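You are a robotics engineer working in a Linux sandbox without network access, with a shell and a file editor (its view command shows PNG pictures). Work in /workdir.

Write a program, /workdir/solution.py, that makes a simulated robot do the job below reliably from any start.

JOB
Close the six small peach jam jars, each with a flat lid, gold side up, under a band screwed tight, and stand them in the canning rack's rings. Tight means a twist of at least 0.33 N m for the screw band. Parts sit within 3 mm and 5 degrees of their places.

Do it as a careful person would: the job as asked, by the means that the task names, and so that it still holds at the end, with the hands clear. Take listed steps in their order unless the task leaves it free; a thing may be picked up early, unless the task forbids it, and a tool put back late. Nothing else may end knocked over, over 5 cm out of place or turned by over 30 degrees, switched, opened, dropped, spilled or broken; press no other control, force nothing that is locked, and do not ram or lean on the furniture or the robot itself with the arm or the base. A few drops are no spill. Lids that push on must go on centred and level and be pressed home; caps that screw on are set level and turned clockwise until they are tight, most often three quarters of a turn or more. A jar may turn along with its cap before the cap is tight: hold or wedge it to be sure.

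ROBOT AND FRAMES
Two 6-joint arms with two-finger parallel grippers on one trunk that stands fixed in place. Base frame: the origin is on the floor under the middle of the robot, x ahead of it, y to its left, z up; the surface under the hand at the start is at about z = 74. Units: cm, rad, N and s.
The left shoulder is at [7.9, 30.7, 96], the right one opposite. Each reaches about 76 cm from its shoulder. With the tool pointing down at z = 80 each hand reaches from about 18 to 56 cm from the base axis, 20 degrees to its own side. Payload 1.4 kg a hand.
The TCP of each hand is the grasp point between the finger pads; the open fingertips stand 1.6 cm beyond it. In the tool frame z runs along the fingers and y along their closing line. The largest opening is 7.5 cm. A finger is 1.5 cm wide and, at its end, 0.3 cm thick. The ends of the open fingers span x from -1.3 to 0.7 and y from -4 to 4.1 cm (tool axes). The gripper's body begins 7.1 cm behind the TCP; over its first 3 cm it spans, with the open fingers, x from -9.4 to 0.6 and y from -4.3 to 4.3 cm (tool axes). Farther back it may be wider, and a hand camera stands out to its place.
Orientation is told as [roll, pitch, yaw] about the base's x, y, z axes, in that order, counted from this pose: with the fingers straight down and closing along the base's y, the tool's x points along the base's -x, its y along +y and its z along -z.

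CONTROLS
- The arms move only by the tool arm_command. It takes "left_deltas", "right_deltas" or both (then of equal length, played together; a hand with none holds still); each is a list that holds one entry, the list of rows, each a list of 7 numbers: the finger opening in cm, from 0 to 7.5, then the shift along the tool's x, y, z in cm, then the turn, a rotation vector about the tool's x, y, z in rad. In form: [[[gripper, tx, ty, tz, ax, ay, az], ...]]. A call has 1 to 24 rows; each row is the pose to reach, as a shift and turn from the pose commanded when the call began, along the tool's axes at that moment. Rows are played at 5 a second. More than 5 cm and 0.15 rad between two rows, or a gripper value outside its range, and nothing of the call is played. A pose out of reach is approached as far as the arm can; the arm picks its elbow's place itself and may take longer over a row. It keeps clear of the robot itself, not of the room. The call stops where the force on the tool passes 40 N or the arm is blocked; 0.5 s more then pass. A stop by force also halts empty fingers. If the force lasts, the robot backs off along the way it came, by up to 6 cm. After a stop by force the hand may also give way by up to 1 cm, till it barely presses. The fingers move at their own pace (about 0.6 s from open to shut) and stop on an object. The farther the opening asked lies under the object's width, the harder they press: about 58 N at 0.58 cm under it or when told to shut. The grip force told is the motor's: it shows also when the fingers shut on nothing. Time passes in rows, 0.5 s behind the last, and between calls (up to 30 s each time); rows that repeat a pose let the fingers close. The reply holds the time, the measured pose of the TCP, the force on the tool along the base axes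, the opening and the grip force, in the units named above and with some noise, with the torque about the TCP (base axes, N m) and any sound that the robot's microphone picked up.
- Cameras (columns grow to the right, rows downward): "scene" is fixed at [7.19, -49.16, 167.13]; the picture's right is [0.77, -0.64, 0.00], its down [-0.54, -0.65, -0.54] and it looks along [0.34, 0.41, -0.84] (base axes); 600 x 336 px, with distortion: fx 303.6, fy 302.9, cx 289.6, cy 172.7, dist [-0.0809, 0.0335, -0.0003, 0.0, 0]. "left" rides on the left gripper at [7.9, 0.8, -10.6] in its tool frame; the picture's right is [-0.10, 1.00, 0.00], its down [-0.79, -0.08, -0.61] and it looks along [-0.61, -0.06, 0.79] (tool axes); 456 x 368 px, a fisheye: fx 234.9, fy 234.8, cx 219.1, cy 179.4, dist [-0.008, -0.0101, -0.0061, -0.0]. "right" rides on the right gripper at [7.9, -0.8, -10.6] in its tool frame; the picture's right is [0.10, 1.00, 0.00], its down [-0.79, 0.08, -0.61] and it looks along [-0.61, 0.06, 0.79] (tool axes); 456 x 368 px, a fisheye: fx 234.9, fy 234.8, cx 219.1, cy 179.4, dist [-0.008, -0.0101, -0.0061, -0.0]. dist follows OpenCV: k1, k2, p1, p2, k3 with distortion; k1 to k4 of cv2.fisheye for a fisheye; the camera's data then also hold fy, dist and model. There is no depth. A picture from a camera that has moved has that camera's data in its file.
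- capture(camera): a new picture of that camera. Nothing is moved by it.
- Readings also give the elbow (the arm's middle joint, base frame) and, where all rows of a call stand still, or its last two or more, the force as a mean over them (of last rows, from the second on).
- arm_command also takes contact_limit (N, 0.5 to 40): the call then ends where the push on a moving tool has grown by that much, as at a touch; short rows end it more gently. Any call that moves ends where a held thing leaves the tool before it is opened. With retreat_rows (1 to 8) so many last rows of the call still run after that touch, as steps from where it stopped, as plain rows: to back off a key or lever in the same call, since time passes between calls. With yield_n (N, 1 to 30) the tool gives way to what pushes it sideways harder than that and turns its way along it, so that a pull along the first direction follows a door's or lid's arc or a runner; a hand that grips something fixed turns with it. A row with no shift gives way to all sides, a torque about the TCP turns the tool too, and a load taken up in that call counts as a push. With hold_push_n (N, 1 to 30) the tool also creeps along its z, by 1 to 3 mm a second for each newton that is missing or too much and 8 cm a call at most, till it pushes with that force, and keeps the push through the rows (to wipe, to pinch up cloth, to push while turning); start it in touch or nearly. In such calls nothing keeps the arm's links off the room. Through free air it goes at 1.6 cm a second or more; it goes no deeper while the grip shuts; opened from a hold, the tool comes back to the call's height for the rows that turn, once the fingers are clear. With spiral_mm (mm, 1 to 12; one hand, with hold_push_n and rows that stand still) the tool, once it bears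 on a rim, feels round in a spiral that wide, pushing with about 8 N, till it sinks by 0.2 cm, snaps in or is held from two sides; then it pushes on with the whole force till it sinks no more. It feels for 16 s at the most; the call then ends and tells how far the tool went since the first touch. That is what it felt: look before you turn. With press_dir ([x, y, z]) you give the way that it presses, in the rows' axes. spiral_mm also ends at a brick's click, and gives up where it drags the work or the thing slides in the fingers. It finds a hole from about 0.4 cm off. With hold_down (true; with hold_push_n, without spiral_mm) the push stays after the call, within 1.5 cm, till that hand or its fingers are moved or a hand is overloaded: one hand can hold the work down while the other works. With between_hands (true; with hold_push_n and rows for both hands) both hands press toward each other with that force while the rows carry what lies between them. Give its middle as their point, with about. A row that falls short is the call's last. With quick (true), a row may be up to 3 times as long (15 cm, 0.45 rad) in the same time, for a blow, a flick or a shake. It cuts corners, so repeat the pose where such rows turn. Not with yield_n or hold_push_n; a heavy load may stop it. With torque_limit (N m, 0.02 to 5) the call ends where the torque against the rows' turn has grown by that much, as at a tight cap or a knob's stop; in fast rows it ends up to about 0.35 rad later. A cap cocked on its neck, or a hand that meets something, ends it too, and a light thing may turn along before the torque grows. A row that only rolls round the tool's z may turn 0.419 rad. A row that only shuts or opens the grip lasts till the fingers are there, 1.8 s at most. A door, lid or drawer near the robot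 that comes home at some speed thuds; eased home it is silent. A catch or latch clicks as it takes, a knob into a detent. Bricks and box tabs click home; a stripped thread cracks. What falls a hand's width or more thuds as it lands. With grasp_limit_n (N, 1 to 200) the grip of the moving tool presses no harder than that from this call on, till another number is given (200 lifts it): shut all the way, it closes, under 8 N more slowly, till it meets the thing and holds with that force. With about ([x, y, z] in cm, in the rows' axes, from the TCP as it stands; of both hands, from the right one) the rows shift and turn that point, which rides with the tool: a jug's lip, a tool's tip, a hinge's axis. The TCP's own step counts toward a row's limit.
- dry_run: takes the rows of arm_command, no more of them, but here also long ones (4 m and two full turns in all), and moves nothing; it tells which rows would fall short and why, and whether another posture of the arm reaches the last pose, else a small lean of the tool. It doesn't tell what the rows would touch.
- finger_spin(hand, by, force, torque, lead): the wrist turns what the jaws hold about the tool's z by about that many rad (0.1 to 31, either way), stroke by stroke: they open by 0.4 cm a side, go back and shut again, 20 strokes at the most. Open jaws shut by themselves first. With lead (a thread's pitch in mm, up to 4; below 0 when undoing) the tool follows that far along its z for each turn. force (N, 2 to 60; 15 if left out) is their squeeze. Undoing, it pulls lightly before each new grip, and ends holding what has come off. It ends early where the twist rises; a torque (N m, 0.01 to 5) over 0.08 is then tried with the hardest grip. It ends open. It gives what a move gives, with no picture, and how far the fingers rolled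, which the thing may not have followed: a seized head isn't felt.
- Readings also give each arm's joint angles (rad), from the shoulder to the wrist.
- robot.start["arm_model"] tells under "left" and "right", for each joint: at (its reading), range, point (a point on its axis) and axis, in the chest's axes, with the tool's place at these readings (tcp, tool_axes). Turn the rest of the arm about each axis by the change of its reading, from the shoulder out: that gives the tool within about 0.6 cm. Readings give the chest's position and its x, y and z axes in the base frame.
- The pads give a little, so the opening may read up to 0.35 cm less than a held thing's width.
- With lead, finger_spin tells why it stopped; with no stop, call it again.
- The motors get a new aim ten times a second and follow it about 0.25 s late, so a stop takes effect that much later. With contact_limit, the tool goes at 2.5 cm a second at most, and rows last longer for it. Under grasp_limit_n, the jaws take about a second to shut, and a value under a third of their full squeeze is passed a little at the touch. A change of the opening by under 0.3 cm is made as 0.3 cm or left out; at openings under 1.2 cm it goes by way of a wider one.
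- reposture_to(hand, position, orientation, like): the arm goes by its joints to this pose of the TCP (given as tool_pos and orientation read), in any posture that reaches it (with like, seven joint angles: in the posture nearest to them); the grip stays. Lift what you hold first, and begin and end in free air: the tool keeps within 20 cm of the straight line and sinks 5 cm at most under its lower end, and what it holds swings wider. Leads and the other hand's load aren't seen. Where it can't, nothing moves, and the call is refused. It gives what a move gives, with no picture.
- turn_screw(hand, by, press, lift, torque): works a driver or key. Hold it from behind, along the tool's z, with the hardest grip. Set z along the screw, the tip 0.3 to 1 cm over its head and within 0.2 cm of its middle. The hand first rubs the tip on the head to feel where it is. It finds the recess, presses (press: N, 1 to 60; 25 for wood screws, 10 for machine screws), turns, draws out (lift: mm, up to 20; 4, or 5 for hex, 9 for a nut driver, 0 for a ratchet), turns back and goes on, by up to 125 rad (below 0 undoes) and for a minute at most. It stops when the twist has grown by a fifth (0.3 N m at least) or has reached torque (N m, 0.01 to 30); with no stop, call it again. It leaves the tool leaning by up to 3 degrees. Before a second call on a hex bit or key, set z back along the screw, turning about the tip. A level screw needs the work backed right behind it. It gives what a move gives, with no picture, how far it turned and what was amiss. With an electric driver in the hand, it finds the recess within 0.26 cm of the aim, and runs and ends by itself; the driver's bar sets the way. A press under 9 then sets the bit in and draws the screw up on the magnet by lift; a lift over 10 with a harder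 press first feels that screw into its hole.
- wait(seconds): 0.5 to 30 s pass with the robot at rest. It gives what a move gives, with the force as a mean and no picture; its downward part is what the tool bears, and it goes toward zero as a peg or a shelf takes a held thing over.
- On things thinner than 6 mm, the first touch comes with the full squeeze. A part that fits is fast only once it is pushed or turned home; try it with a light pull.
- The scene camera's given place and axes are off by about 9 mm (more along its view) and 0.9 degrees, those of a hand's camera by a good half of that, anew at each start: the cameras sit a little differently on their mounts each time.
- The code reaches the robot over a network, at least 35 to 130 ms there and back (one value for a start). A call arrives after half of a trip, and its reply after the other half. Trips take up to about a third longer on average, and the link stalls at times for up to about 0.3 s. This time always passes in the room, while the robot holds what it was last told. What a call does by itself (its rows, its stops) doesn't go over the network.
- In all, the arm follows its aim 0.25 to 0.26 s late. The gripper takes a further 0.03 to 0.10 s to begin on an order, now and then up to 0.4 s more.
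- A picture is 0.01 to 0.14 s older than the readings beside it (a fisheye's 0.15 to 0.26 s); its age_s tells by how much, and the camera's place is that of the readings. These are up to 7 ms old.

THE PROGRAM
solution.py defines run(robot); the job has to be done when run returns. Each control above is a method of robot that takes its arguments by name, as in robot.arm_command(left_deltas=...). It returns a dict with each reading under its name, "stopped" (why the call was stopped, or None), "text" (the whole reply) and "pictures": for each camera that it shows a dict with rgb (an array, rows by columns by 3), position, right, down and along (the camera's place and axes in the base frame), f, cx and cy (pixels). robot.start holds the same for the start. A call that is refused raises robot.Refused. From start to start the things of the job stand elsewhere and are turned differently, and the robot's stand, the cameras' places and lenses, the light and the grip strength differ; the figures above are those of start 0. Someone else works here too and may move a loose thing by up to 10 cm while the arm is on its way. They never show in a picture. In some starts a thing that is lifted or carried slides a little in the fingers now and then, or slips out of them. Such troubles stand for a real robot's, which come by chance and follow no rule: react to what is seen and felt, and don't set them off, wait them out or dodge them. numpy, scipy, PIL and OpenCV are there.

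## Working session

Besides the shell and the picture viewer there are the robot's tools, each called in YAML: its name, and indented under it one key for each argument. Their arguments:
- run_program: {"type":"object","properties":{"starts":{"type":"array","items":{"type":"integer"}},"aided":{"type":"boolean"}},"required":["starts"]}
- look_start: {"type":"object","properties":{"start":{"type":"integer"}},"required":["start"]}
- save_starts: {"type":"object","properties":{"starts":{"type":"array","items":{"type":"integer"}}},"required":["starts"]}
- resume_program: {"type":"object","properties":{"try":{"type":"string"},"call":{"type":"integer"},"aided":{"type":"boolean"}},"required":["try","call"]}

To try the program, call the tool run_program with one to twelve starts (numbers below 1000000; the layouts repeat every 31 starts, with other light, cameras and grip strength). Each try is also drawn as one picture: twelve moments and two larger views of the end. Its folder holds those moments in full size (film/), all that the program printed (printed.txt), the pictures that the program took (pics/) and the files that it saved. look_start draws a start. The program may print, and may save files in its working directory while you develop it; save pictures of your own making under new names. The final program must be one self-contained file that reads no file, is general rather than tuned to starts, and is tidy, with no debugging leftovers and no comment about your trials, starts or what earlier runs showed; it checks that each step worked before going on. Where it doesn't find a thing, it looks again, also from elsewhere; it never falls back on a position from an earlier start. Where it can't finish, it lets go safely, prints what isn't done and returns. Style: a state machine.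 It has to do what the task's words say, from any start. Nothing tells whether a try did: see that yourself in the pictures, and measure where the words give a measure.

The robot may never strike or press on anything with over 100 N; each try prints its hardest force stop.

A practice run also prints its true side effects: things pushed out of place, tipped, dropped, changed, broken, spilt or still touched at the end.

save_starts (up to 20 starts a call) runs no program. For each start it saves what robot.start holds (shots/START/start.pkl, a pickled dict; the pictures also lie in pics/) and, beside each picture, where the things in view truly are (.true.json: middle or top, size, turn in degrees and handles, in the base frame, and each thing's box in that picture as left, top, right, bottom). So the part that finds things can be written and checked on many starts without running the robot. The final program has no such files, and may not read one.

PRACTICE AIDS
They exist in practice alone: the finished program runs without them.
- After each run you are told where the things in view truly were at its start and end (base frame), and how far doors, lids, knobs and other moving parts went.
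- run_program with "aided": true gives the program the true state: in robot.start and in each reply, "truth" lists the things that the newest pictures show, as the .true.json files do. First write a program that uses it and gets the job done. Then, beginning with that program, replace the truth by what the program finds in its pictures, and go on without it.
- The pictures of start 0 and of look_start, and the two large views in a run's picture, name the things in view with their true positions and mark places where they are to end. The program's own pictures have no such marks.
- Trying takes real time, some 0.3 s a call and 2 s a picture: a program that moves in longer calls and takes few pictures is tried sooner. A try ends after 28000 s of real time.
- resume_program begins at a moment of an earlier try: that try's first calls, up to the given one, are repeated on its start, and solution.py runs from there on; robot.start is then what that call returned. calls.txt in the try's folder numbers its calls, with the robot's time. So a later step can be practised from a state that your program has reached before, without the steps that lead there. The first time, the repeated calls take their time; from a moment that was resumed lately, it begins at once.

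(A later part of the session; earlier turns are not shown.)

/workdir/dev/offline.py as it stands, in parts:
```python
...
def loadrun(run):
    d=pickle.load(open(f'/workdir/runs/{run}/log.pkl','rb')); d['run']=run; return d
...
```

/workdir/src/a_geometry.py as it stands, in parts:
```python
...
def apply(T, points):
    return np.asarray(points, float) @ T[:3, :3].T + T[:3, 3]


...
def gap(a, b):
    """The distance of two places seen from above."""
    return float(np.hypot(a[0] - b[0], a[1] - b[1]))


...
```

```bash
cd /workdir; for s in 0 2 3; do echo == $s; grep -v '^   [0-9]' runs/021_start$s/printed.txt | cut -c1-170 | head -70; done
```

```text
== 0
0 CALIBRATE 
8 SURVEY 
   {'open jar': 6, 'lid': 6, 'band': 6} ledge 16.3
41 SHIFT left open jar [36.99 28.57 74.  ] lean 0.30 0.0 > [30.13  3.05 74.  ] 0.0
59 PUT_LID right lid [ 43.04 -30.95  75.8 ] lean 0.30 0.0 > [30.03  3.13 83.7 ] 0.0
82 PUT_BAND 
put_band: the jar with a lid is not where it was
99 RECOVER 
recover: the right arm finds no free way
111 RECOVER 
recover: a pose is out of the right arm's reach
112 RECOVER 
recover: a pose is out of the right arm's reach
113 RECOVER 
recover: the right arm finds no free way
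115 RECOVER 
recover: a pose is out of the right arm's reach
116 RECOVER 
recover: a pose is out of the right arm's reach
117 RECOVER 
recover: a pose is out of the right arm's reach
118 RECOVER 
recover: a pose is out of the right arm's reach
119 RECOVER 
recover: a pose is out of the right arm's reach
120 RECOVER 
recover: a pose is out of the right arm's reach
121 RECOVER 
recover: a pose is out of the right arm's reach
122 RECOVER 
recover: a pose is out of the right arm's reach
123 RECOVER 
recover: a pose is out of the right arm's reach
124 RECOVER 
recover: a pose is out of the right arm's reach
125 RECOVER 
recover: a pose is out of the right arm's reach
126 RECOVER 
recover: a pose is out of the right arm's reach
127 RECOVER 
recover: a pose is out of the right arm's reach
128 RECOVER 
recover: a pose is out of the right arm's reach
129 RECOVER 
recover: a pose is out of the right arm's reach
130 RECOVER 
recover: a pose is out of the right arm's reach
131 RECOVER 
recover: a pose is out of the right arm's reach
132 RECOVER 
recover: a pose is out of the right arm's reach
133 RECOVER 
recover: a pose is out of the right arm's reach
134 RECOVER 
recover: a pose is out of the right arm's reach
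135 RECOVER 
recover: a pose is out of the right arm's reach
136 RECOVER 
recover: a pose is out of the right arm's reach
137 RECOVER 
recover: a pose is out of the right arm's reach
138 GIVE_UP 
Not done: 6 of the jars are not closed tight, 6 do not stand in the rack.
calls 138 setbacks 28
== 2
0 CALIBRATE 
8 SURVEY 
   {'open jar': 6, 'lid': 6, 'band': 6} ledge 15.5
41 SHIFT left open jar [40.01 32.67 74.  ] lean 0.30 0.0 > [ 30.67 -16.    74.  ] 0.0
65 PUT_LID right lid [ 44.72 -27.82  75.8 ] lean 0.30 0.0 > [ 30.64 -16.07  83.7 ] 0.0
97 PUT_BAND 
put_band: the jar with a lid has moved
112 RECOVER 
129 SURVEY 
   {'open jar': 5, 'jar with a lid': 1, 'lid': 5, 'band': 6} ledge 15.5
162 PUT_BAND 
put_band: the jar with a lid has moved
176 RECOVER 
187 SURVEY 
   {'open jar': 5, 'jar with a lid': 1, 'lid': 5, 'band': 6} ledge 15.5
220 PUT_BAND 
put_band: the jar with a lid has moved
236 RECOVER 
250 SURVEY 
   {'open jar': 5, 'jar with a lid': 1, 'lid': 5, 'band': 6} ledge 15.5
283 SHIFT left open jar [51.39 35.95 74.  ] lean 0.30 0.0 > [28.67  3.   74.  ] 0.0
309 PUT_LID right lid [ 46.39 -17.96  75.8 ] lean 0.30 0.0 > [28.62  3.07 83.7 ] 0.0
337 PUT_BAND 
put_band: the jar with a lid has moved
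351 RECOVER 
364 SURVEY 
   {'open jar': 4, 'jar with a lid': 2, 'lid': 4, 'band': 6} ledge 15.5
397 PUT_BAND 
put_band: the jar with a lid has moved
411 RECOVER 
422 SURVEY 
   {'open jar': 4, 'jar with a lid': 2, 'lid': 4, 'band': 6} ledge 15.5
455 PUT_BAND 
put_band: the right hand has met something
461 RECOVER 
464 SURVEY 
   {'open jar': 4, 'jar with a lid': 2, 'lid': 4, 'band': 6} ledge 15.5
   decide took 18
497 PUT_BAND 
put_band: the jar with a lid has moved
511 RECOVER 
521 SURVEY 
   {'open jar': 4, 'jar with a lid': 2, 'lid': 4, 'band': 6} ledge 15.5
   decide took 15
554 PUT_BAND 
put_band: the jar with a lid has moved
568 RECOVER 
580 SURVEY 
   {'open jar': 4, 'jar with a lid': 2, 'lid': 4, 'band': 6} ledge 15.5
   decide took 24
613 PUT_BAND 
put_band: the jar with a lid has moved
626 RECOVER 
636 SURVEY 
   {'open jar': 4, 'jar with a lid': 2, 'lid': 4, 'band': 6} ledge 15.5
   decide took 24
669 PUT_BAND 
put_band: the right hand has met something
677 RECOVER 
680 SURVEY 
   {'open jar': 4, 'jar with a lid': 2, 'lid': 4, 'band': 6} ledge 15.5
   decide took 27
713 PUT_BAND 
put_band: the jar with a lid has moved
727 RECOVER 
737 SURVEY 
   {'open jar': 4, 'jar with a lid': 2, 'lid': 4, 'band': 6} ledge 15.5
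   decide took 18
770 PUT_BAND 
put_band: the jar with a lid has moved
== 3
0 CALIBRATE 
8 SURVEY 
   {'open jar': 6, 'lid': 6, 'band': 6} ledge 16.1
41 SHIFT left open jar [63.36 20.05 74.  ] lean 0.60 0.0 > [30.59 -6.04 74.  ] 0.0
67 PUT_LID right lid [ 47.53 -35.31  75.8 ] lean 0.30 0.0 > [30.8  -6.27 83.7 ] 0.0
97 PUT_BAND 
put_band: the jar with a lid has moved
120 RECOVER 
137 SURVEY 
   {'open jar': 5, 'jar with a lid': 1, 'lid': 5, 'band': 6} ledge 16.1
170 PUT_BAND 
put_band: the jar with a lid has moved
188 RECOVER 
199 SURVEY 
   {'open jar': 5, 'jar with a lid': 1, 'lid': 5, 'band': 6} ledge 16.1
232 PUT_BAND 
put_band: the jar with a lid has moved
249 RECOVER 
262 SURVEY 
   {'open jar': 5, 'jar with a lid': 1, 'lid': 5, 'band': 6} ledge 16.1
295 SHIFT left open jar [51.83 32.39 74.  ] lean 0.30 0.0 > [ 38.17 -12.04  74.  ] 0.0
318 PUT_LID right lid [ 49.07 -25.41  75.8 ] lean 0.30 0.0 > [ 38.19 -12.06  83.7 ] 0.0
348 PUT_BAND 
382 SCREW_TIGHT 
  [401] stopped: stopped in row 5 (right hand): the torque grew by the amount asked; the commanded pose is now the measured one
420 STAND_IN_RACK right closed jar [ 37.79 -12.02  74.19] lean 0.45 0.0 > [53.31 -1.58 74.55] 0.0
445 CHECK_IN_RING 
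447 CENTRE_IN_RING 
466 CHECK_IN_RING 
468 CENTRE_IN_RING 
489 CHECK_IN_RING 
491 SURVEY 
   {'open jar': 4, 'jar with a lid': 1, 'closed jar': 1, 'lid': 4, 'band': 5} ledge 16.1
525 SHIFT left open jar [62.87 32.42 74.  ] lean 0.45 0.0 > [30.17  4.96 74.  ] 0.0
550 PUT_LID right lid [ 50.46 -15.45  75.8 ] lean 0.30 0.0 > [30.13  4.97 83.7 ] 0.0
573 PUT_BAND 
put_band: the jar with a lid has moved
592 RECOVER 
602 SURVEY 
   {'open jar': 3, 'jar with a lid': 2, 'closed jar': 1, 'lid': 3, 'band': 5} ledge 16.1
635 PUT_BAND 
put_band: the jar with a lid has moved
651 RECOVER 
664 SURVEY 
   {'open jar': 3, 'jar with a lid': 2, 'closed jar': 1, 'lid': 3, 'band': 5} ledge 16.1
697 PUT_BAND 
put_band: the jar with a lid has moved
715 RECOVER 
729 SURVEY 
   {'open jar': 3, 'jar with a lid': 2, 'closed jar': 1, 'lid': 3, 'band': 5} ledge 16.1
762 SHIFT left open jar [52.19 45.13 74.  ] lean 0.45 0.0 > [ 37.17 -12.04  74.  ] 0.0
792 PUT_LID right lid [ 57.45 -36.88  75.8 ] lean 0.30 0.0 > [ 37.21 -12.02  83.7 ] 0.0
put_lid: the right hand has met something
815 RECOVER 
831 SURVEY 
   {'open jar': 3, 'jar with a lid': 2, 'closed jar': 1, 'lid': 3, 'band': 5} ledge 16.1
864 PUT_LID right lid [ 59.08 -26.99  75.8 ] lean 0.30 0.0 > [ 37.15 -11.6   83.7 ] 0.0
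put_lid: the right hand has met something
889 RECOVER 
905 SURVEY 
   {'open jar': 3, 'jar with a lid': 2, 'closed jar': 1, 'lid': 3, 'band': 5} ledge 16.1
938 PUT_LID right lid [ 60.58 -17.04  75.8 ] lean 0.45 0.0 > [ 37.14 -11.61  83.7 ] 0.0
968 PUT_BAND 
996 SCREW_TIGHT 
  [1013] stopped: stopped in row 8 (right hand): the torque grew by the amount asked; the commanded pose is now the measured one
1030 STAND_IN_RACK left closed jar [ 37.02 -11.81  74.14] lean 0.45 0.0 > [53.43  8.07 74.55] 0.0
1060 CHECK_IN_RING 
1062 CENTRE_IN_RING 
centre_in_ring: the left hand has met something
1078 RECOVER 
```

```bash
cd /workdir; ls -la --time-style=full-iso runs/02*/ runs/019*/ bak | head -60; tail -3 runs/021_start3/calls.txt; tail -3 runs/021_start2/calls.txt; uptime; free -m; nproc
```

```text
bak:
total 64
drwxr-xr-x  2 agent agent  4096 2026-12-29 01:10:43.892228416 +0000 .
drwxr-xr-x 12 agent agent  4096 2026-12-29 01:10:45.732228493 +0000 ..
-rw-r--r--  1 agent agent 54841 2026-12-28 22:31:33.832934625 +0000 282231.tgz

runs/019_start1/:
total 2024
drwxr-xr-x  2 agent agent    4096 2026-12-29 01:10:43.912228417 +0000 .
drwxr-xr-x 42 agent agent    4096 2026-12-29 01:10:45.728228493 +0000 ..
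-rw-r--r--  1 agent agent    3170 1970-01-01 00:00:00.000000000 +0000 calls.txt
-rw-r--r--  1 agent agent 1471542 1970-01-01 00:00:00.000000000 +0000 film.png
-rw-r--r--  1 agent agent  489138 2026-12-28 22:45:17.444704718 +0000 log.pkl
-rw-r--r--  1 agent agent    1305 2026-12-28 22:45:17.442373314 +0000 printed.txt
-rw-r--r--  1 agent agent   87178 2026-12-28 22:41:52.908529556 +0000 solution.py

runs/020_start1/:
total 2136
drwxr-xr-x  2 agent agent    4096 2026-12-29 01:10:45.744228494 +0000 .
drwxr-xr-x 42 agent agent    4096 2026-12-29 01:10:45.728228493 +0000 ..
-rw-r--r--  1 agent agent    5230 1970-01-01 00:00:00.000000000 +0000 calls.txt
-rw-r--r--  1 agent agent 1458301 1970-01-01 00:00:00.000000000 +0000 film.png
-rw-r--r--  1 agent agent  614092 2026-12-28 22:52:32.426306540 +0000 log.pkl
-rw-r--r--  1 agent agent    1898 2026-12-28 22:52:32.422114384 +0000 printed.txt
-rw-r--r--  1 agent agent   87105 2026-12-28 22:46:24.290264965 +0000 solution.py

runs/021_start0/:
total 2268
drwxr-xr-x  2 agent agent    4096 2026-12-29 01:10:45.740228494 +0000 .
drwxr-xr-x 42 agent agent    4096 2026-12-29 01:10:45.728228493 +0000 ..
-rw-r--r--  1 agent agent    3038 1970-01-01 00:00:00.000000000 +0000 calls.txt
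-rw-r--r--  1 agent agent 1435861 1970-01-01 00:00:00.000000000 +0000 film.png
-rw-r--r--  1 agent agent  777380 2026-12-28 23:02:46.885240394 +0000 log.pkl
-rw-r--r--  1 agent agent    3545 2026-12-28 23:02:46.877024168 +0000 printed.txt
-rw-r--r--  1 agent agent   89786 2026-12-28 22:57:08.168753738 +0000 solution.py

runs/021_start2/:
total 5936
drwxr-xr-x  2 agent agent    4096 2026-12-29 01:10:45.748228494 +0000 .
drwxr-xr-x 42 agent agent    4096 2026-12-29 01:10:45.728228493 +0000 ..
-rw-r--r--  1 agent agent   35298 1970-01-01 00:00:00.000000000 +0000 calls.txt
-rw-r--r--  1 agent agent 1398774 1970-01-01 00:00:00.000000000 +0000 film.png
-rw-r--r--  1 agent agent 4516952 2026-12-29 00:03:06.113197190 +0000 log.pkl
-rw-r--r--  1 agent agent   21405 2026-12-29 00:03:06.057197188 +0000 printed.txt
-rw-r--r--  1 agent agent   89786 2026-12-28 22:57:08.695251852 +0000 solution.py

runs/021_start3/:
total 10336
drwxr-xr-x  2 agent agent    4096 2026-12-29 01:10:45.756228494 +0000 .
drwxr-xr-x 42 agent agent    4096 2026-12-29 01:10:45.728228493 +0000 ..
-rw-r--r--  1 agent agent   77835 1970-01-01 00:00:00.000000000 +0000 calls.txt
-rw-r--r--  1 agent agent 1491689 1970-01-01 00:00:00.000000000 +0000 film.png
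-rw-r--r--  1 agent agent 8867340 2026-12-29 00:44:26.317315760 +0000 log.pkl
-rw-r--r--  1 agent agent   37331 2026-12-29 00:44:26.197315754 +0000 printed.txt
-rw-r--r--  1 agent agent   89786 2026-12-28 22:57:07.897484974 +0000 solution.py
3215 5589.9 s arm_command
3216 5595.4 s arm_command
3217 5597.0 s arm_command
1498 3257.2 s arm_command
1499 3258.8 s arm_command
1500 3262.0 s arm_command
 01:33:05 up 22 min,  0 users,  load average: 0.00, 0.00, 0.00
               total        used        free      shared  buff/cache   available
Mem:            3984         206        3877          13          48        3778
Swap:              0           0           0
2
```

```bash
cd /workdir; sed -n 1,75p runs/021_start3/printed.txt | cut -c1-200
```

```text
0 CALIBRATE 
8 SURVEY 
   {'open jar': 6, 'lid': 6, 'band': 6} ledge 16.1
41 SHIFT left open jar [63.36 20.05 74.  ] lean 0.60 0.0 > [30.59 -6.04 74.  ] 0.0
   43 locate JAR d[ 0.05 -0.27  0.02] s0.68/1.00 true-est [ 0.18  0.06 -0.02] t0
   46 last_loo JAR d[0.07 0.21 0.01] s0.53/1.00 true-est [ 0.11 -0.15 -0.03] t0
   54 grasp  [63.44 19.96 74.02] F[-1.5  0.1  1.6] M[-0.09 -0.01  0.01] w6.63
   55 lift  [63.02 20.09 75.19] F[-0.5 -1.  -4.9] M[ 0.01  0.01 -0.02] w6.63
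67 PUT_LID right lid [ 47.53 -35.31  75.8 ] lean 0.30 0.0 > [30.8  -6.27 83.7 ] 0.0
   71 locate LID d[ 0.1  -0.02  0.05] s0.72/1.00 true-est [-0.36 -0.12 -0.05] t0
   75 last_loo LID d[ 0.22 -0.4   0.01] s0.64/1.00 true-est [-0.58  0.27 -0.06] t0
   80 grasp  [ 47.71 -35.73  75.86] F[-0.2 -0.1  1. ] M[-0.01  0.02 -0.01] w6.57
   81 lift  [ 47.41 -35.67  77.67] F[-0.5 -0.6 -0.7] M[ 0.01 -0.01  0.03] w6.57
   82 check_ho LID d[ 0.19 -0.09  0.01] s0.53/1.00 true-est [-0.63  0.2  -0.18] t1
   84 locate JAR d[-0.14  0.45 -0.02] s0.87/1.00 true-est [ 0.09 -0.02  0.02] t0
   84 check_ho LID d[-0.02 -0.03  0.  ] s0.58/1.00 true-est [-0.35 -0.29  0.13] t0
   86 last_loo JAR d[ 0.02 -0.12  0.01] s0.22/1.00 true-est [0.07 0.09 0.02] t0
   86 jam [ 0.04 -0.03  0.  ] true-est [0.05 0.01 0.02] t0
   92 hover_over  [30.58 -5.84 84.19] F[ 0.5 -0.3 -1.6] M[ 0.05 -0.03  0.01] w6.57
   97 locate LID_ON_JAR d[0.03 0.04 0.05] s0.90/1.00 true-est [ 0.06 -0.06 -0.03] t0
97 PUT_BAND 
   99 locate BAND d[-0.02 -0.43  0.02] s0.78/1.00 true-est [ 0.17  0.2  -0.02] t0
   105 last_loo BAND d[ 0.14  0.06 -0.  ] s0.76/1.00 true-est [ 0.03  0.14 -0.02] t0
   114 grasp  [31.25  5.74 74.02] F[ 0.  -0.3  1.6] M[ 0.03 -0.03  0.02] w7.22
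   115 lift  [30.8   5.32 75.45] F[-0.9 -0.3 -0.2] M[-0.01  0.02  0.03] w7.22
   116 check_ho BAND d[0.08 0.11 0.  ] s0.74/0.92 true-est [ 0.02  0.12 -0.15] t1
   118 locate LID_ON_JAR d[ 0.03 -0.13  0.1 ] s1.00/1.00 true-est [ 0.03  0.06 -0.13] t0
   118 check_ho BAND d[ 0.   -0.03  0.01] s0.70/0.91 true-est [ 0.    0.06 -0.09] t1
   120 last_loo LID_ON_JAR d[ 0.6  -0.05 -0.  ] s0.44/1.00 true-est [-0.57  0.11 -0.13] t0
   120 jam None
put_band: the jar with a lid has moved
120 RECOVER 
137 SURVEY 
   {'open jar': 5, 'jar with a lid': 1, 'lid': 5, 'band': 6} ledge 16.1
170 PUT_BAND 
   172 locate BAND d[ 0.04 -0.16  0.09] s0.62/1.00 true-est [ 0.06  0.01 -0.09] t0
   175 last_loo BAND d[ 0.02 -0.16  0.03] s0.77/1.00 true-est [ 0.04  0.17 -0.12] t0
   181 grasp  [ 31.14 -19.38  74.1 ] F[ 0.  -0.8  1.7] M[ 0.06 -0.01 -0.01] w7.22
   182 lift  [ 30.93 -19.48  76.15] F[ 0.2 -0.5 -0.3] M[-0.04 -0.01  0.05] w7.22
   183 check_ho BAND d[0.01 0.03 0.01] s0.70/0.92 true-est [ 0.04  0.11 -0.26] t1
   186 locate LID_ON_JAR d[-0.02 -0.38  0.11] s1.00/1.00 true-est [ 0.1   0.04 -0.11] t0
   186 check_ho BAND d[ 0.25 -0.37  0.  ] s0.27/0.93 true-est [-0.15  0.46 -0.03] t1
   186 check_ho BAND d[ 0.25 -0.5   0.03] s0.39/0.92 tilt 0.059 true-est [-0.16  0.6  -0.06] t1
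   188 last_loo LID_ON_JAR d[ 0.59 -0.09  0.  ] s0.49/1.00 true-est [-0.49  0.14 -0.11] t0
   188 jam None
put_band: the jar with a lid has moved
188 RECOVER 
199 SURVEY 
   {'open jar': 5, 'jar with a lid': 1, 'lid': 5, 'band': 6} ledge 16.1
232 PUT_BAND 
   234 locate BAND d[0.1  0.04 0.11] s0.63/1.00 
   237 last_loo BAND d[-0.07 -0.15  0.07] s0.74/1.00 
   242 grasp  [ 34.43 -39.18  74.15] F[ 0.6 -0.1  1. ] M[-0.02 -0.08 -0.01] w7.19
   243 lift  [ 34.17 -39.02  76.14] F[-0.7  0.2  0.4] M[-0.03 -0.01  0.01] w7.19
   244 check_ho BAND d[0.03 0.01 0.02] s0.62/0.92 
   247 locate LID_ON_JAR d[-0.01 -0.38  0.12] s1.00/1.00 true-est [ 0.09  0.04 -0.12] t0
   247 check_ho BAND d[ 0.21 -0.39  0.  ] s0.28/0.93 true-est [  6.4    9.98 -16.27] t0
   247 check_ho BAND d[ 0.26 -0.5   0.05] s0.40/0.93 tilt 0.055 true-est [  6.36  10.09 -16.32] t0
   249 last_loo LID_ON_JAR d[ 0.59 -0.06 -0.  ] s0.40/1.00 true-est [-0.5   0.1  -0.12] t0
   249 jam None
put_band: the jar with a lid has moved
249 RECOVER 
262 SURVEY 
   {'open jar': 5, 'jar with a lid': 1, 'lid': 5, 'band': 6} ledge 16.1
295 SHIFT left open jar [51.83 32.39 74.  ] lean 0.30 0.0 > [ 38.17 -12.04  74.  ] 0.0
   297 locate JAR d[ 0.12 -0.22 -0.03] s0.86/1.00 true-est [0.19 0.12 0.03] t0
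   300 last_loo JAR d[0.08 0.2  0.  ] s0.69/1.00 true-est [ 0.1  -0.08  0.03] t0
   306 grasp  [51.95 32.32 73.97] F[-1.5  0.7  0. ] M[ 0.09 -0.04  0.01] w6.63
   307 lift  [51.68 32.39 75.72] F[ 0.1 -0.1 -4.4] M[0.   0.02 0.06] w6.63
318 PUT_LID right lid [ 49.07 -25.41  75.8 ] lean 0.30 0.0 > [ 38.19 -12.06  83.7 ] 0.0
   322 locate LID d[ 0.03 -0.01  0.09] s0.64/1.00 true-est [-0.31 -0.15 -0.09] t0
   325 last_loo LID d[ 0.09 -0.24  0.02] s0.57/1.00 true-est [-0.39  0.09 -0.1 ] t0
   331 grasp  [ 49.16 -25.67  75.9 ] F[-0.3 -0.1  0.4] M[ 0.01 -0.03  0.  ] w6.54
   332 lift  [ 48.91 -25.56  77.95] F[ 1.6  0.7 -1.4] M[ 0.01 -0.02  0.01] w6.54
   333 check_ho LID d[ 0.21 -0.03  0.  ] s0.64/1.00 true-est [-0.52  0.02 -0.15] t0
```

```bash
cd /workdir; cat > tmp/ev.py <<'E'
exec(open('dev/offline.py').read())
d=loadrun(sys.argv[1]); a,b=int(sys.argv[2]),int(sys.argv[3]); h=sys.argv[4]
for n,c,kw,r in d['log']:
    if a<=n<=b:
        k=[x for x in kw if 'deltas' in x]
        rows=np.array(kw[k[0]][0]) if k else None
        print(n,k[0][0] if k else c,len(rows) if k else '',rows[-1] if k else '',{x:y for x,y in kw.items() if 'deltas' not in x} or '','pos',np.array(r[h+'_tool_pos']),'F',np.array(r[h+'_contact_force']),'w',r[h+'_finger_gap'],r[h+'_gripper_force'],r.get('stopped') or '',r.get('sound') or '')
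E
grep -n -A22 '^13[01][0-9] STAND' runs/021_start3/printed.txt | cut -c1-220; python tmp/ev.py 021_start3 1328 1338 left
```

```text
1329 l 6 [ 7.5   1.77  0.04  7.1  -0.   -0.    0.01]  pos [ 37.04 -11.81  87.01] F [-1.3  0.6 -0.5] w 7.47 0.0  
1330 l 2 [7.5  0.34 0.07 0.16 0.   0.01 0.01]  pos [ 36.99 -11.56  86.59] F [ 0.3  0.3 -0.4] w 7.47 0.1  
1332 l 4 [ 7.5   0.5   0.    1.02 -0.    0.   -0.01]  pos [ 37.05 -11.5   85.59] F [-0.4  0.2  0.5] w 7.47 0.2  
1333 l 5 [ 7.5   0.54 -0.09  1.15  0.   -0.   -0.  ]  pos [ 36.88 -11.6   84.2 ] F [-0.1 -1.2  0.5] w 7.47 0.1  
1334 l 2 [0. 0. 0. 0. 0. 0. 0.] {'grasp_limit_n': 200} pos [ 37.04 -11.52  84.17] F [-2.1  1.   0.3] w 7.19 50.5  
1335 l 6 [ 0.   -3.45  0.11 -3.64 -0.   -0.08 -0.  ]  pos [ 37.01 -11.4   85.77] F [ 0.5 -0.6 -4.7] w 7.19 50.0  
1336 l 24 [  0.     7.74  31.81 -16.1   -0.35   0.01  -0.59]  pos [ 37.64 -12.25  98.46] F [-0.6  0.3  0.6] w 0.0 38.7 stopped in row 6 (left hand): the held thing left the tool; the commanded pose is now the measured one 
1337 l 2 [7.5 0.  0.  0.  0.  0.  0. ] {'grasp_limit_n': 200} pos [ 37.63 -12.25  98.47] F [ 0.3 -0.8  0. ] w 7.5 0.2  
1338 l 3 [ 7.5   2.32 -0.09  1.41  0.    0.09  0.  ]  pos [ 36.87 -11.32  96.55] F [ 1.7 -2.2  2. ] w 7.5 0.0  
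```

```bash
cd /workdir; cat > tmp/jumps.py <<'E'
exec(open('dev/offline.py').read())
for run in sys.argv[1:]:
    d=loadrun(run); last={}
    print(run)
    for n,name,who,pose,tool,width,truth in d['pics']:
        for t in truth or []:
            key=t.get('id',t['name']); c=np.array(t['centre'])
            if key in last:
                n0,c0=last[key]
                if gap(c,c0)>0.7 and abs(c[2]-c0[2])<0.3 and c[2]<80: print('  ',key,n0,c0,'->',n,c,who,'tool',tool[:3,3])
            last[key]=n,c
E
python - <<'E'
exec(open('/workdir/dev/offline.py').read())
d=loadrun('021_start3'); print(d['pics'][5][6][:3]); print([t['name'] for t in d['pics'][5][6]])
E
```

```text
[{'name': 'canning rack', 'centre': [48.8, 8.7, 75.6], 'size': [31.8, 18.4, 3.2], 'yaw': -90.0, 'tilt': 0, 'foot_top_z': [74.0, 77.2]}, {'name': 'small peach jam jar', 'centre': [52.1, 61.5, 78.9], 'size': [6.7, 6.7, 9.8], 'yaw': -67.0, 'tilt': 0, 'foot_top_z': [74.0, 83.8]}, {'name': 'flat jam lid', 'centre': [50.9, -15.1, 76.0], 'size': [6.7, 6.7, 0.4], 'yaw': 172.0, 'tilt': 0, 'foot_top_z': [75.8, 76.2]}]
['canning rack', 'small peach jam jar', 'flat jam lid', 'small peach jam jar', 'flat jam lid', 'small peach jam jar', 'flat jam lid', 'small peach jam jar', 'flat jam lid', 'small peach jam jar', 'flat jam lid', 'small peach jam jar', 'flat jam lid', 'screw band', 'screw band', 'screw band']
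```

```bash
cd /workdir; cat > tmp/jumps.py <<'E'
exec(open('dev/offline.py').read())
for run in sys.argv[1:]:
    d=loadrun(run); known=[]; print(run); chk=sorted(d['chk'])
    for n,name,who,pose,tool,width,truth in d['pics']:
        for t in truth or []:
            c=apply(d['M'],t['centre'])
            if t['foot_top_z'][0]>76 or 'rack' in t['name'] and 0: continue
            if not any(k==t['name'] and gap(c,p)<0.7 for k,p in known):
                known.append((t['name'],c))
                if n>41:
                    st=max(k for k in chk if k<n); print('  ',n,d['chk'][st][0],who,t['name'][-8:],c,'t',t['tilt'],'tool',tool[:3,3],width)
E
python tmp/jumps.py 021_start3 021_start2 021_start0 020_start1 019_start1| cut -c1-150
```

```text
021_start3
   71 put_lid locate  jam jar [30.75 -5.84 78.9 ] t 0 tool [ 48.72 -34.53  85.04] 7.5
   201 survey overview rew band [ 31.77 -19.75  74.8 ] t 0 tool [29.07 37.14 98.66] 7.5
   322 put_lid locate  jam jar [ 38.17 -11.84  78.9 ] t 0 tool [ 50.17 -24.56  85.02] 7.5
   447 check_in_ring locate  jam jar [53.21 -1.43 79.4 ] t 0 tool [49.8  -2.53 97.31] 7.5
   553 put_lid locate  jam jar [30.19  5.17 78.9 ] t 0 tool [ 51.15 -14.31  85.23] 7.5
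   796 put_lid locate  jam jar [ 37.17 -11.82  78.9 ] t 0 tool [ 58.81 -36.41  85.37] 7.5
   1062 check_in_ring locate  jam jar [53.23  8.27 79.4 ] t 0 tool [48.22  9.92 97.81] 7.5
   1341 survey overview  jam jar [36.48 -3.41 77.4 ] t 86 tool [28.72 37.02 98.57] 7.5
   1341 survey overview  jam lid [34.74  1.21 77.7 ] t 86 tool [28.72 37.02 98.57] 7.5
   1341 survey overview rew band [34.94  0.91 77.7 ] t 86 tool [28.72 37.02 98.57] 7.5
   1474 put_lid locate  jam jar [ 33.28 -18.97  78.9 ] t 0 tool [ 58.57 -36.6   85.09] 7.5
   1532 put_band locate rew band [ 30.2  -33.04  74.8 ] t 0 tool [ 33.8  -33.    83.76] 7.47
   1536 put_band grasp rew band [ 37.22 -31.23  74.8 ] t 0 tool [ 30.1  -32.85  77.79] 7.47
   2145 survey overview  jam jar [ 32.57 -19.47  78.9 ] t 0 tool [28.99 37.38 98.54] 7.5
021_start2
   69 put_lid locate  jam jar [ 30.96 -15.86  78.9 ] t 0 tool [ 44.88 -27.08  85.13] 7.5
   312 put_lid locate  jam jar [28.82  3.11 78.9 ] t 0 tool [ 46.37 -17.1   85.02] 7.5
   912 survey overview rew band [ 30.28 -25.87  74.8 ] t 0 tool [26.79 45.12 97.73] 7.5
021_start0
   62 put_lid locate  jam jar [30.14  3.38 78.9 ] t 0 tool [ 43.75 -30.53  85.39] 7.5
020_start1
   127 screw_tight grip_jar_body ing rack [55.2  14.42 75.6 ] t 0 tool [ 32.07 -20.17  87.82] 7.49
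   127 screw_tight grip_jar_body  jam jar [47.99 68.12 78.9 ] t 0 tool [ 32.07 -20.17  87.82] 7.49
   127 screw_tight grip_jar_body  jam jar [55.76 50.14 78.9 ] t 0 tool [ 32.07 -20.17  87.82] 7.49
   127 screw_tight grip_jar_body  jam lid [ 54.34 -21.59  76.  ] t 0 tool [ 32.07 -20.17  87.82] 7.49
   127 screw_tight grip_jar_body  jam lid [ 58.38 -30.73  76.  ] t 0 tool [ 32.07 -20.17  87.82] 7.49
   127 screw_tight grip_jar_body  jam jar [62.74 65.04 78.9 ] t 0 tool [ 32.07 -20.17  87.82] 7.49
   127 screw_tight grip_jar_body  jam lid [59.34 -8.32 76.  ] t 0 tool [ 32.07 -20.17  87.82] 7.49
   127 screw_tight grip_jar_body  jam jar [61.54 38.12 78.9 ] t 0 tool [ 32.07 -20.17  87.82] 7.49
   127 screw_tight grip_jar_body  jam lid [ 63.48 -17.46  76.  ] t 0 tool [ 32.07 -20.17  87.82] 7.49
   127 screw_tight grip_jar_body  jam jar [51.74 37.87 78.9 ] t 0 tool [ 32.07 -20.17  87.82] 7.49
   127 screw_tight grip_jar_body  jam lid [ 67.52 -26.6   76.  ] t 0 tool [ 32.07 -20.17  87.82] 7.49
   127 screw_tight grip_jar_body rew band [35.73 -8.07 74.8 ] t 0 tool [ 32.07 -20.17  87.82] 7.49
   127 screw_tight grip_jar_body rew band [35.5  33.93 74.8 ] t 0 tool [ 32.07 -20.17  87.82] 7.49
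   176 stand_in_rack locate  jam jar [ 39.45 -15.92  78.9 ] t 0 tool [ 38.37 -14.99  95.92] 7.49
   203 stand_in_rack locate  jam jar [59.94  4.89 79.4 ] t 0 tool [58.66  5.2  96.6 ] 7.49
019_start1
   87 put_band locate ing rack [55.2  14.42 75.6 ] t 0 tool [40.11  6.29 84.88] 7.46
   87 put_band locate  jam jar [47.99 68.12 78.9 ] t 0 tool [40.11  6.29 84.88] 7.46
   87 put_band locate  jam jar [55.76 50.14 78.9 ] t 0 tool [40.11  6.29 84.88] 7.46
   87 put_band locate  jam lid [ 54.34 -21.59  76.  ] t 0 tool [40.11  6.29 84.88] 7.46
   87 put_band locate  jam jar [ 39.15 -15.92  78.9 ] t 0 tool [40.11  6.29 84.88] 7.46
   87 put_band locate  jam lid [ 58.38 -30.73  76.  ] t 0 tool [40.11  6.29 84.88] 7.46
   87 put_band locate  jam jar [62.74 65.04 78.9 ] t 0 tool [40.11  6.29 84.88] 7.46
   87 put_band locate  jam lid [59.34 -8.32 76.  ] t 0 tool [40.11  6.29 84.88] 7.46
   87 put_band locate  jam jar [61.54 38.12 78.9 ] t 0 tool [40.11  6.29 84.88] 7.46
   87 put_band locate  jam lid [ 63.48 -17.46  76.  ] t 0 tool [40.11  6.29 84.88] 7.46
   87 put_band locate  jam jar [51.74 37.87 78.9 ] t 0 tool [40.11  6.29 84.88] 7.46
   87 put_band locate  jam lid [ 67.52 -26.6   76.  ] t 0 tool [40.11  6.29 84.88] 7.46
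   87 put_band locate rew band [35.73 -8.07 74.8 ] t 0 tool [40.11  6.29 84.88] 7.46
   87 put_band locate rew band [35.5  33.93 74.8 ] t 0 tool [40.11  6.29 84.88] 7.46
   87 put_band locate rew band [38.08  2.26 74.8 ] t 0 tool [40.11  6.29 84.88] 7.46
```

```bash
cd /workdir; awk '$1>=1240 && $1<=1340' runs/021_start3/printed.txt | cut -c1-200; grep -n '\[13' runs/021_start3/printed.txt | cut -c1-200;  awk '$1>=1060 && $1<=1082' runs/021_start3/printed.txt | cut -c1-200; python tmp/ev.py 021_start3 1062 1080 left | cut -c1-200
```

```text
   1241 locate JAR d[ 0.07 -0.09 -0.02] s0.78/1.00 true-est [ 0.02 -0.05  0.02] t0
   1241 check_ho LID d[ 0.   -0.01  0.  ] s0.39/1.00 true-est [-0.49 -0.28  0.05] t0
   1241 check_ho LID d[-0.    0.01 -0.03] s0.50/1.00 tilt 0.034 true-est [-0.48 -0.3   0.08] t0
   1243 last_loo JAR d[ 0.06 -0.22  0.  ] s0.18/1.00 true-est [-0.04  0.17  0.01] t0
   1243 jam [ 0.11 -0.17  0.  ] true-est [-0.09  0.12  0.02] t0
   1249 hover_over  [ 37.06 -11.87  84.13] F[ 1.4 -0.2 -1. ] M[-0.01 -0.01  0.02] w6.54
   1254 locate LID_ON_JAR d[-0.41 -0.18  0.08] s0.94/1.00 true-est [ 0.43  0.13 -0.06] t0
1254 PUT_BAND 
   1256 locate BAND d[ 0.07 -0.1   0.14] s0.79/1.00 true-est [ 0.03 -0.01 -0.14] t0
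   1258 last_loo BAND d[0.01 0.03 0.02] s0.76/1.00 true-est [ 0.02 -0.03 -0.15] t0
   1262 grasp  [ 31.8  -19.94  74.15] F[ 0.2 -0.1  1.6] M[-0.04 -0.05  0.01] w7.22
   1263 lift  [ 31.6  -19.98  76.2 ] F[-0.6  0.4 -1.1] M[ 0.   -0.01  0.01] w7.22
   1264 check_ho BAND d[ 0.05 -0.02  0.01] s0.64/0.93 true-est [ 0.02  0.04 -0.21] t0
   1267 locate LID_ON_JAR d[-0.1  -0.14  0.05] s0.69/1.00 true-est [ 0.53  0.27 -0.11] t0
   1267 check_ho BAND d[0.02 0.02 0.01] s0.68/0.92 true-est [ 0.08 -0.03 -0.06] t0
   1269 last_loo LID_ON_JAR d[-0.08 -0.03  0.01] s0.57/1.00 true-est [ 0.61  0.3  -0.12] t0
   1275 hover_over  [ 36.67 -12.09  84.53] F[1.2 0.8 0.5] M[ 0.03  0.01 -0.03] w7.22
   1279 press_down 83.27076031188575 [ 36.68 -11.99  83.27] F[1.2 0.3 7.9] M[-0.01  0.15 -0.01] w7.22
   1281 turn_band 0.3275777232162369 [ 36.54 -12.69  82.94] F[-0.4 -1.6 11.9] M[ 0.01 -0.22  0.  ] w7.19
   1282 ease_off  [ 36.57 -12.62  83.05] F[ 0.4 -0.2  2.8] M[ 0.03 -0.1   0.02] w7.19
1282 SCREW_TIGHT 
   1283 lift  [ 36.26 -12.38  75.73] F[-0.8 -0.5 -6.4] M[ 0.06 -0.02  0.04] w7.19
   1293 jam [0.05 0.01 0.  ] true-est [-0.09 -0.12 -0.6 ] t1
   1297 grip_jar_body  F[ 0.6  0.9 -0.1] M[-0.07  0.03  0.01] w6.26
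   1309 ease_off  [ 27.03 -28.04  85.35] F[ 1.9 -0.6 -2.1] M[0.07 0.02 0.13] w7.1
   1309 twist_band True [ 27.03 -28.04  85.35] F[ 1.9 -0.6 -2.1] M[0.07 0.02 0.13] w7.1
1325 STAND_IN_RACK left closed jar [ 36.7  -12.21  74.11] lean 0.45 0.0 > [53.56 17.72 74.55] 0.0
   1328 locate BAND_ON_JAR d[ 0.16 -0.07  0.  ] s0.85/1.00 true-est [ 0.01  0.36 -0.12] t0
   1331 last_loo BAND_ON_JAR d[ 0.19 -0.13  0.03] s0.60/1.00 true-est [-0.17  0.49 -0.14] t0
   1334 grasp  [ 36.94 -12.22  74.12] F[-2.1  1.   0.3] M[-0.07 -0.02  0.02] w7.19
   1335 lift  [ 36.8  -11.94  75.61] F[ 0.5 -0.6 -4.7] M[ 0.02  0.03 -0.01] w7.19
1336 RECOVER 
1339 SURVEY 
332:  [1300] stopped: stopped in row 7 (right hand): the torque grew by the amount asked; the commanded pose is now the measured one
340:  [1336] stopped: stopped in row 6 (left hand): the held thing left the tool; the commanded pose is now the measured one
1060 CHECK_IN_RING 
   1062 locate BAND_ON_JAR d[-0.1   0.12 -0.01] s0.94/1.00 true-est [ 0.02  0.14 -0.04] t0
   1062 rack_shift [-0.01 -0.09  0.  ]
   1062 OFF [-0.21  0.15 -0.  ] true-est [-0.2   0.2  -0.05] t0
1062 CENTRE_IN_RING 
   1064 locate BAND_ON_JAR d[-0.07  0.04  0.  ] s0.98/1.00 true-est [ 0.1   0.1  -0.05] t0
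   1070 last_loo BAND_ON_JAR d[ 0.05 -0.13  0.01] s0.62/1.00 true-est [ 0.05  0.23 -0.05] t0
   1076 grasp  [53.1   8.1  74.55] F[ 0.4 -0.6  1.6] M[-0.04  0.13 -0.01] w7.22
1078 RECOVER 
   1081 rack_shift [-0.2   0.14  0.  ]
1082 RECOVER 
1063 l 5 [ 7.5  -1.3  -0.19  4.89 -0.    0.01 -0.  ]  pos [51.4   8.99 94.62] F [-1.2  0.4  0. ] w 7.5 0.0  
1065 l 6 [ 7.5   2.    0.32  7.46 -0.    0.16  0.01]  pos [53.31  8.51 87.15] F [-1.   1.5 -0.8] w 7.5 0.0  
1066 l 2 [ 7.5   0.45  0.17 -0.04  0.    0.01  0.  ]  pos [52.96  8.93 86.44] F [ 0.8 -0.5  0.3] w 7.5 0.0  
1067 l 2 [ 7.5  -0.22 -0.05 -0.58 -0.   -0.01  0.  ]  pos [52.92  8.92 86.68] F [-2.3  1.1 -0.2] w 7.5 0.0  
1068 l 2 [ 7.5  -0.19 -0.03 -0.34  0.   -0.01 -0.  ]  pos [52.96  8.83 87.29] F [ 0.  -0.4 -0.5] w 7.5 0.0  
1069 l 2 [ 7.5   0.06  0.02  0.22 -0.    0.    0.  ]  pos [52.87  8.82 87.29] F [ 0.8 -0.6 -0.2] w 7.5 0.1  
1071 l 2 [ 7.5  -0.01 -0.04  0.25 -0.    0.    0.  ]  pos [52.96  8.95 87.2 ] F [-4.7  1.9 -0.2] w 7.5 0.1  
1072 l 2 [ 7.5  -0.01 -0.19  0.15 -0.    0.    0.  ]  pos [52.89  8.74 87.28] F [-2.6  1.   0.3] w 7.5 0.1  
1073 l 2 [7.5  0.04 0.03 0.22 0.   0.01 0.  ]  pos [53.01  8.72 87.18] F [-1.7  1.4  0.4] w 7.5 0.0  
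1074 l 5 [ 7.5   0.45 -0.04  1.18 -0.    0.    0.  ]  pos [53.01  8.71 85.89] F [ 0.2  0.4 -0.8] w 7.5 0.1  
1075 l 5 [ 7.5   0.44 -0.03  1.16 -0.    0.    0.  ]  pos [53.04  8.74 84.78] F [ 2.7 -2.5  0. ] w 7.5 0.1  
1076 l 2 [0. 0. 0. 0. 0. 0. 0.] {'grasp_limit_n': 200} pos [53.01  8.74 84.73] F [ 0.4 -0.6  1.6] w 7.22 50.2  
1077 l 6 [ 0.   -2.14  0.06 -2.44 -0.   -0.06 -0.  ]  pos [53.12  8.67 85.31] F [ 0.1  0.6 -4.7] w 7.22 49.7  
1078 l 2 [ 0.   -0.14 -0.06  0.23  0.01 -0.01 -0.  ]  pos [53.49  8.62 85.5 ] F [ 6.7 -2.1 -4.2] w 7.22 50.1  
1079 l 5 [ 0.   -0.47  0.05 -1.43 -0.    0.    0.  ]  pos [53.37  8.51 86.73] F [-0.8  0.6 -4.6] w 7.22 50.0  
1080 l 3 [ 0.   -0.27  0.11 -2.05  0.    0.   -0.  ]  pos [52.97  8.93 88.12] F [-5.3  2.  -5.9] w 7.22 49.6  
```

View /workdir/runs/021_start3/film.png

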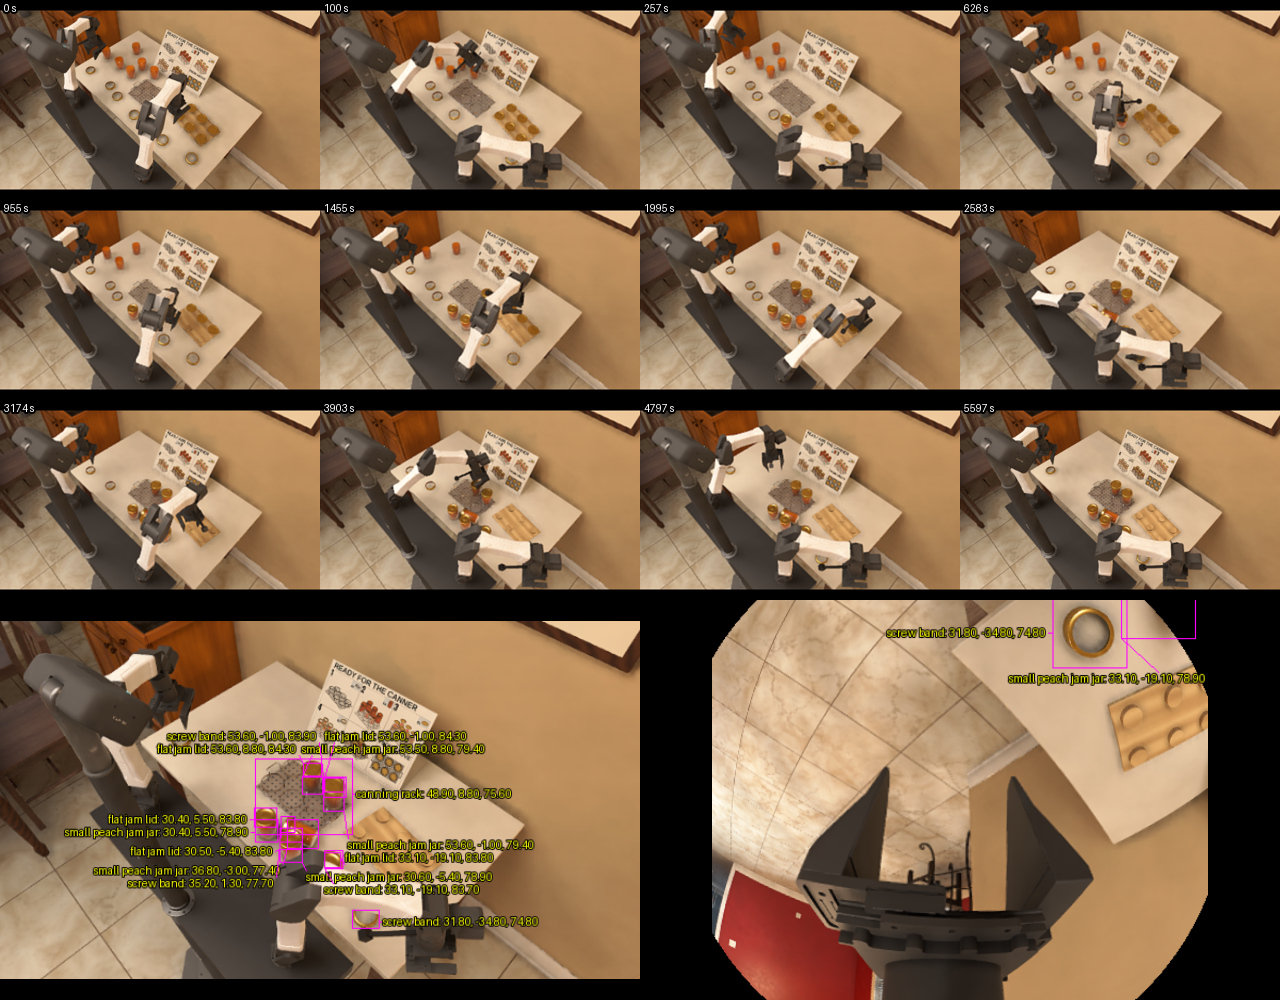

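```bash
cd /workdir; awk '$1>=792 && $1<=815' runs/021_start3/printed.txt | cut -c1-200;  python tmp/ev.py 021_start3 805 816 right | cut -c1-200; python - <<'E'
exec(open('/workdir/dev/offline.py').read())
d=loadrun('021_start3')
for n,c,kw,r in d['log']:
    if 1336<=n<=1337: print(r['text'][:900])
print(set(k for n,c,kw,r in d['log'] for k in r))
E
grep -v '^ ' runs/021_start3/printed.txt | grep ':' | sort | uniq -c; grep -v '^ ' runs/021_start2/printed.txt | grep ':' | sort | uniq -c
```

```text
792 PUT_LID right lid [ 57.45 -36.88  75.8 ] lean 0.30 0.0 > [ 37.21 -12.02  83.7 ] 0.0
   796 locate LID d[0.13 0.   0.04] s0.63/1.00 true-est [-0.43 -0.11 -0.04] t0
   799 last_loo LID d[ 0.27 -0.49  0.01] s0.56/1.00 true-est [-0.7   0.39 -0.05] t0
   804 grasp  [ 57.7  -37.28  75.84] F[-0.3 -0.7  0.5] M[ 0.02  0.03 -0.01] w6.57
   805 lift  [ 57.35 -37.29  77.34] F[-0.4 -0.1 -1.3] M[ 0.03 -0.01 -0.01] w6.57
   806 check_ho LID d[ 0.14 -0.09  0.01] s0.55/1.00 true-est [-0.64  0.3  -0.15] t1
   808 locate JAR d[ 0.04  0.29 -0.  ] s0.87/1.00 true-est [-0.07 -0.09  0.  ] t0
   808 check_ho LID d[-0.    0.    0.01] s0.39/1.00 true-est [-0.56 -0.23 -0.01] t1
   808 check_ho LID d[-0.11 -0.07  0.14] s0.59/1.00 tilt 0.026 true-est [-0.45 -0.16 -0.14] t1
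   810 last_loo JAR d[-0.37 -0.29 -0.  ] s0.16/1.00 true-est [0.3 0.2 0. ] t0
   810 jam [ 0.03 -0.04  0.  ] true-est [-0.1  -0.05  0.  ] t0
815 RECOVER 
805 r 6 [ 0.   -0.78  0.   -2.38 -0.   -0.   -0.  ]  pos [ 57.62 -36.79  78.16] F [-0.4 -0.1 -1.3] w 6.57 11.0  
807 r 14 [  0.    15.38  26.23 -19.94  -0.21   0.01  -0.63]  pos [40.24 -8.93 93.6 ] F [ 0.1 -0.6 -1.3] w 6.57 11.0  
809 r 6 [ 0.    5.96 -0.42  5.65  0.02  0.01 -0.01]  pos [ 36.72 -11.09  86.5 ] F [ 0.6  0.4 -0.5] w 6.57 11.0  
811 r 4 [ 0.    0.15 -0.19  1.39  0.   -0.   -0.  ]  pos [ 37.16 -11.05  85.5 ] F [-0.9  0.   3. ] w 6.57 10.7  
812 r 2 [ 0.    0.22  0.02  0.32  0.    0.   -0.  ]  pos [ 37.16 -11.04  85.5 ] F [-0.5 -0.2  4.4] w 6.57 10.5  
813 r 2 [ 0.    0.22  0.02  0.31  0.    0.01 -0.  ]  pos [ 37.24 -11.14  85.45] F [-1.2  0.1  4.6] w 6.57 10.9  
814 r 2 [ 0.    0.22  0.15  0.26 -0.01  0.01  0.  ]  pos [ 37.2  -11.08  85.41] F [-1.9  0.4  5.6] w 6.57 10.8  
815 r 2 [ 0.    0.21  0.08  0.22 -0.01  0.01  0.  ]  pos [ 37.2  -11.1   85.36] F [-3.  -0.1  6.7] w 6.57 10.7  
816 r 5 [ 0.   -0.48 -0.01 -1.43  0.    0.   -0.  ]  pos [ 36.77 -11.26  85.64] F [-0.4 -0.1 -0.6] w 6.57 10.7  
time: 2261.2
left_tool_pos: [37.64, -12.25, 98.46]
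left_orientation: [0.031, -0.518, -0.946]
left_contact_force: [-0.6, 0.3, 0.6]
left_wrist_torque: [0.0, 0.01, -0.02]
left_finger_gap: 0.0
left_gripper_force: 38.7
left_joint angles: [0.937, 0.766, 0.0, 0.784, 1.072, 1.599, -0.007]
left_elbow: [18.01, 13.61, 115.01]
right_tool_pos: [24.11, -52.47, 96.97]
right_orientation: [0.033, -0.22, -0.876]
right_contact_force: [0.9, 0.2, 0.3]
right_wrist_torque: [0.0, 0.02, -0.02]
right_finger_gap: 7.5
right_gripper_force: 0.1
right_joint angles: [-0.911, 0.028, 0.0, 1.826, 1.07, 1.531, -0.033]
right_elbow: [7.7, -32.09, 122.4]
left joints allow a turn about the tool's z of: [2.094, -2.094]
chest position: [-0.0, -0.0, 96.01]
chest axes: [[1.0, 0.0, 0.0], [0.0, 1.0, 0.0], [0.0, 0.0, 1.0]]
stopped in row 6 (left hand): the held thing left the tool; the commanded pose is now the measured one
time: 2262.5
left_tool_pos: [37.63, -12.25, 98.47]
left_orientation: [0.031, -0.518, -0.944]
left_contact_force: [0.3, -0.8, 0.0]
left_mean force: [0.32, -0.09, 0.0]
left_wrist_torque: [0.0, 0.02, 0.01]
left_finger_gap: 7.5
left_gripper_force: 0.2
left_joint angles: [0.937, 0.766, 0.0, 0.784, 1.072, 1.599, -0.007]
left_elbow: [18.01, 13.61, 115.01]
right_tool_pos: [24.11, -52.46, 96.97]
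right_orientation: [0.033, -0.22, -0.876]
right_contact_force: [-0.1, 0.0, 1.0]
right_mean force: [0.24, 0.03, 0.09]
right_wrist_torque: [-0.01, 0.01, 0.0]
right_finger_gap: 7.5
right_gripper_force: 0.0
right_joint angles: [-0.911, 0.026, 0.0, 1.826, 1.07, 1.531, -0.033]
right_elbow: [7.7, -32.09, 122.4]
left joints allow a turn about the tool's z of: [2.094, -2.094]
chest position: [-0.0, -0.0, 96.01]
chest axes: [[1.0, 0.0, 0.0], [0.0, 1.0, 0.0], [0.0, 0.0, 1.0]]
{'left_wrist_torque', 'left_orientation', 'chest position', 'right_contact_force', 'right_orientation', 'time', 'right_joint angles', 'text', 'stopped in row 7 (right hand)', 'stopped in row 6 (left hand)', 'right_gripper_force', 'right_tool_pos', 'right_elbow', 'right_finger_gap', 'left_elbow', 'left_joint angles', "right joints allow a turn about the tool's z of", "left joints allow a turn about the tool's z of", 'left_gripper_force', 'stopped', 'right_mean force', 'left_mean force', 'stopped in row 8 (right hand)', 'stopped in row 5 (right hand)', 'right_wrist_torque', 'left_tool_pos', 'left_contact_force', 'left_finger_gap', 'chest axes'}
      1 Not done: 4 of the jars are not closed tight, 4 do not stand in the rack.
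      1 centre_in_ring: the left hand has met something
      1 put_band: the band does not sit well in the fingers
      1 put_band: the band has moved
     11 put_band: the jar with a lid has moved
      3 put_lid: the right hand has met something
      1 recover: the left hand has met something
      3 regrip_band: the closed jar has moved
      3 screw_tight: the hands find no place to meet
      1 stand_in_rack: stopped in row 6 (left hand): the held thing left the tool; the commanded pose is now the measured one
      1 Not done: 6 of the jars are not closed tight, 6 do not stand in the rack.
     19 put_band: the jar with a lid has moved
      6 put_band: the right hand has met something
```

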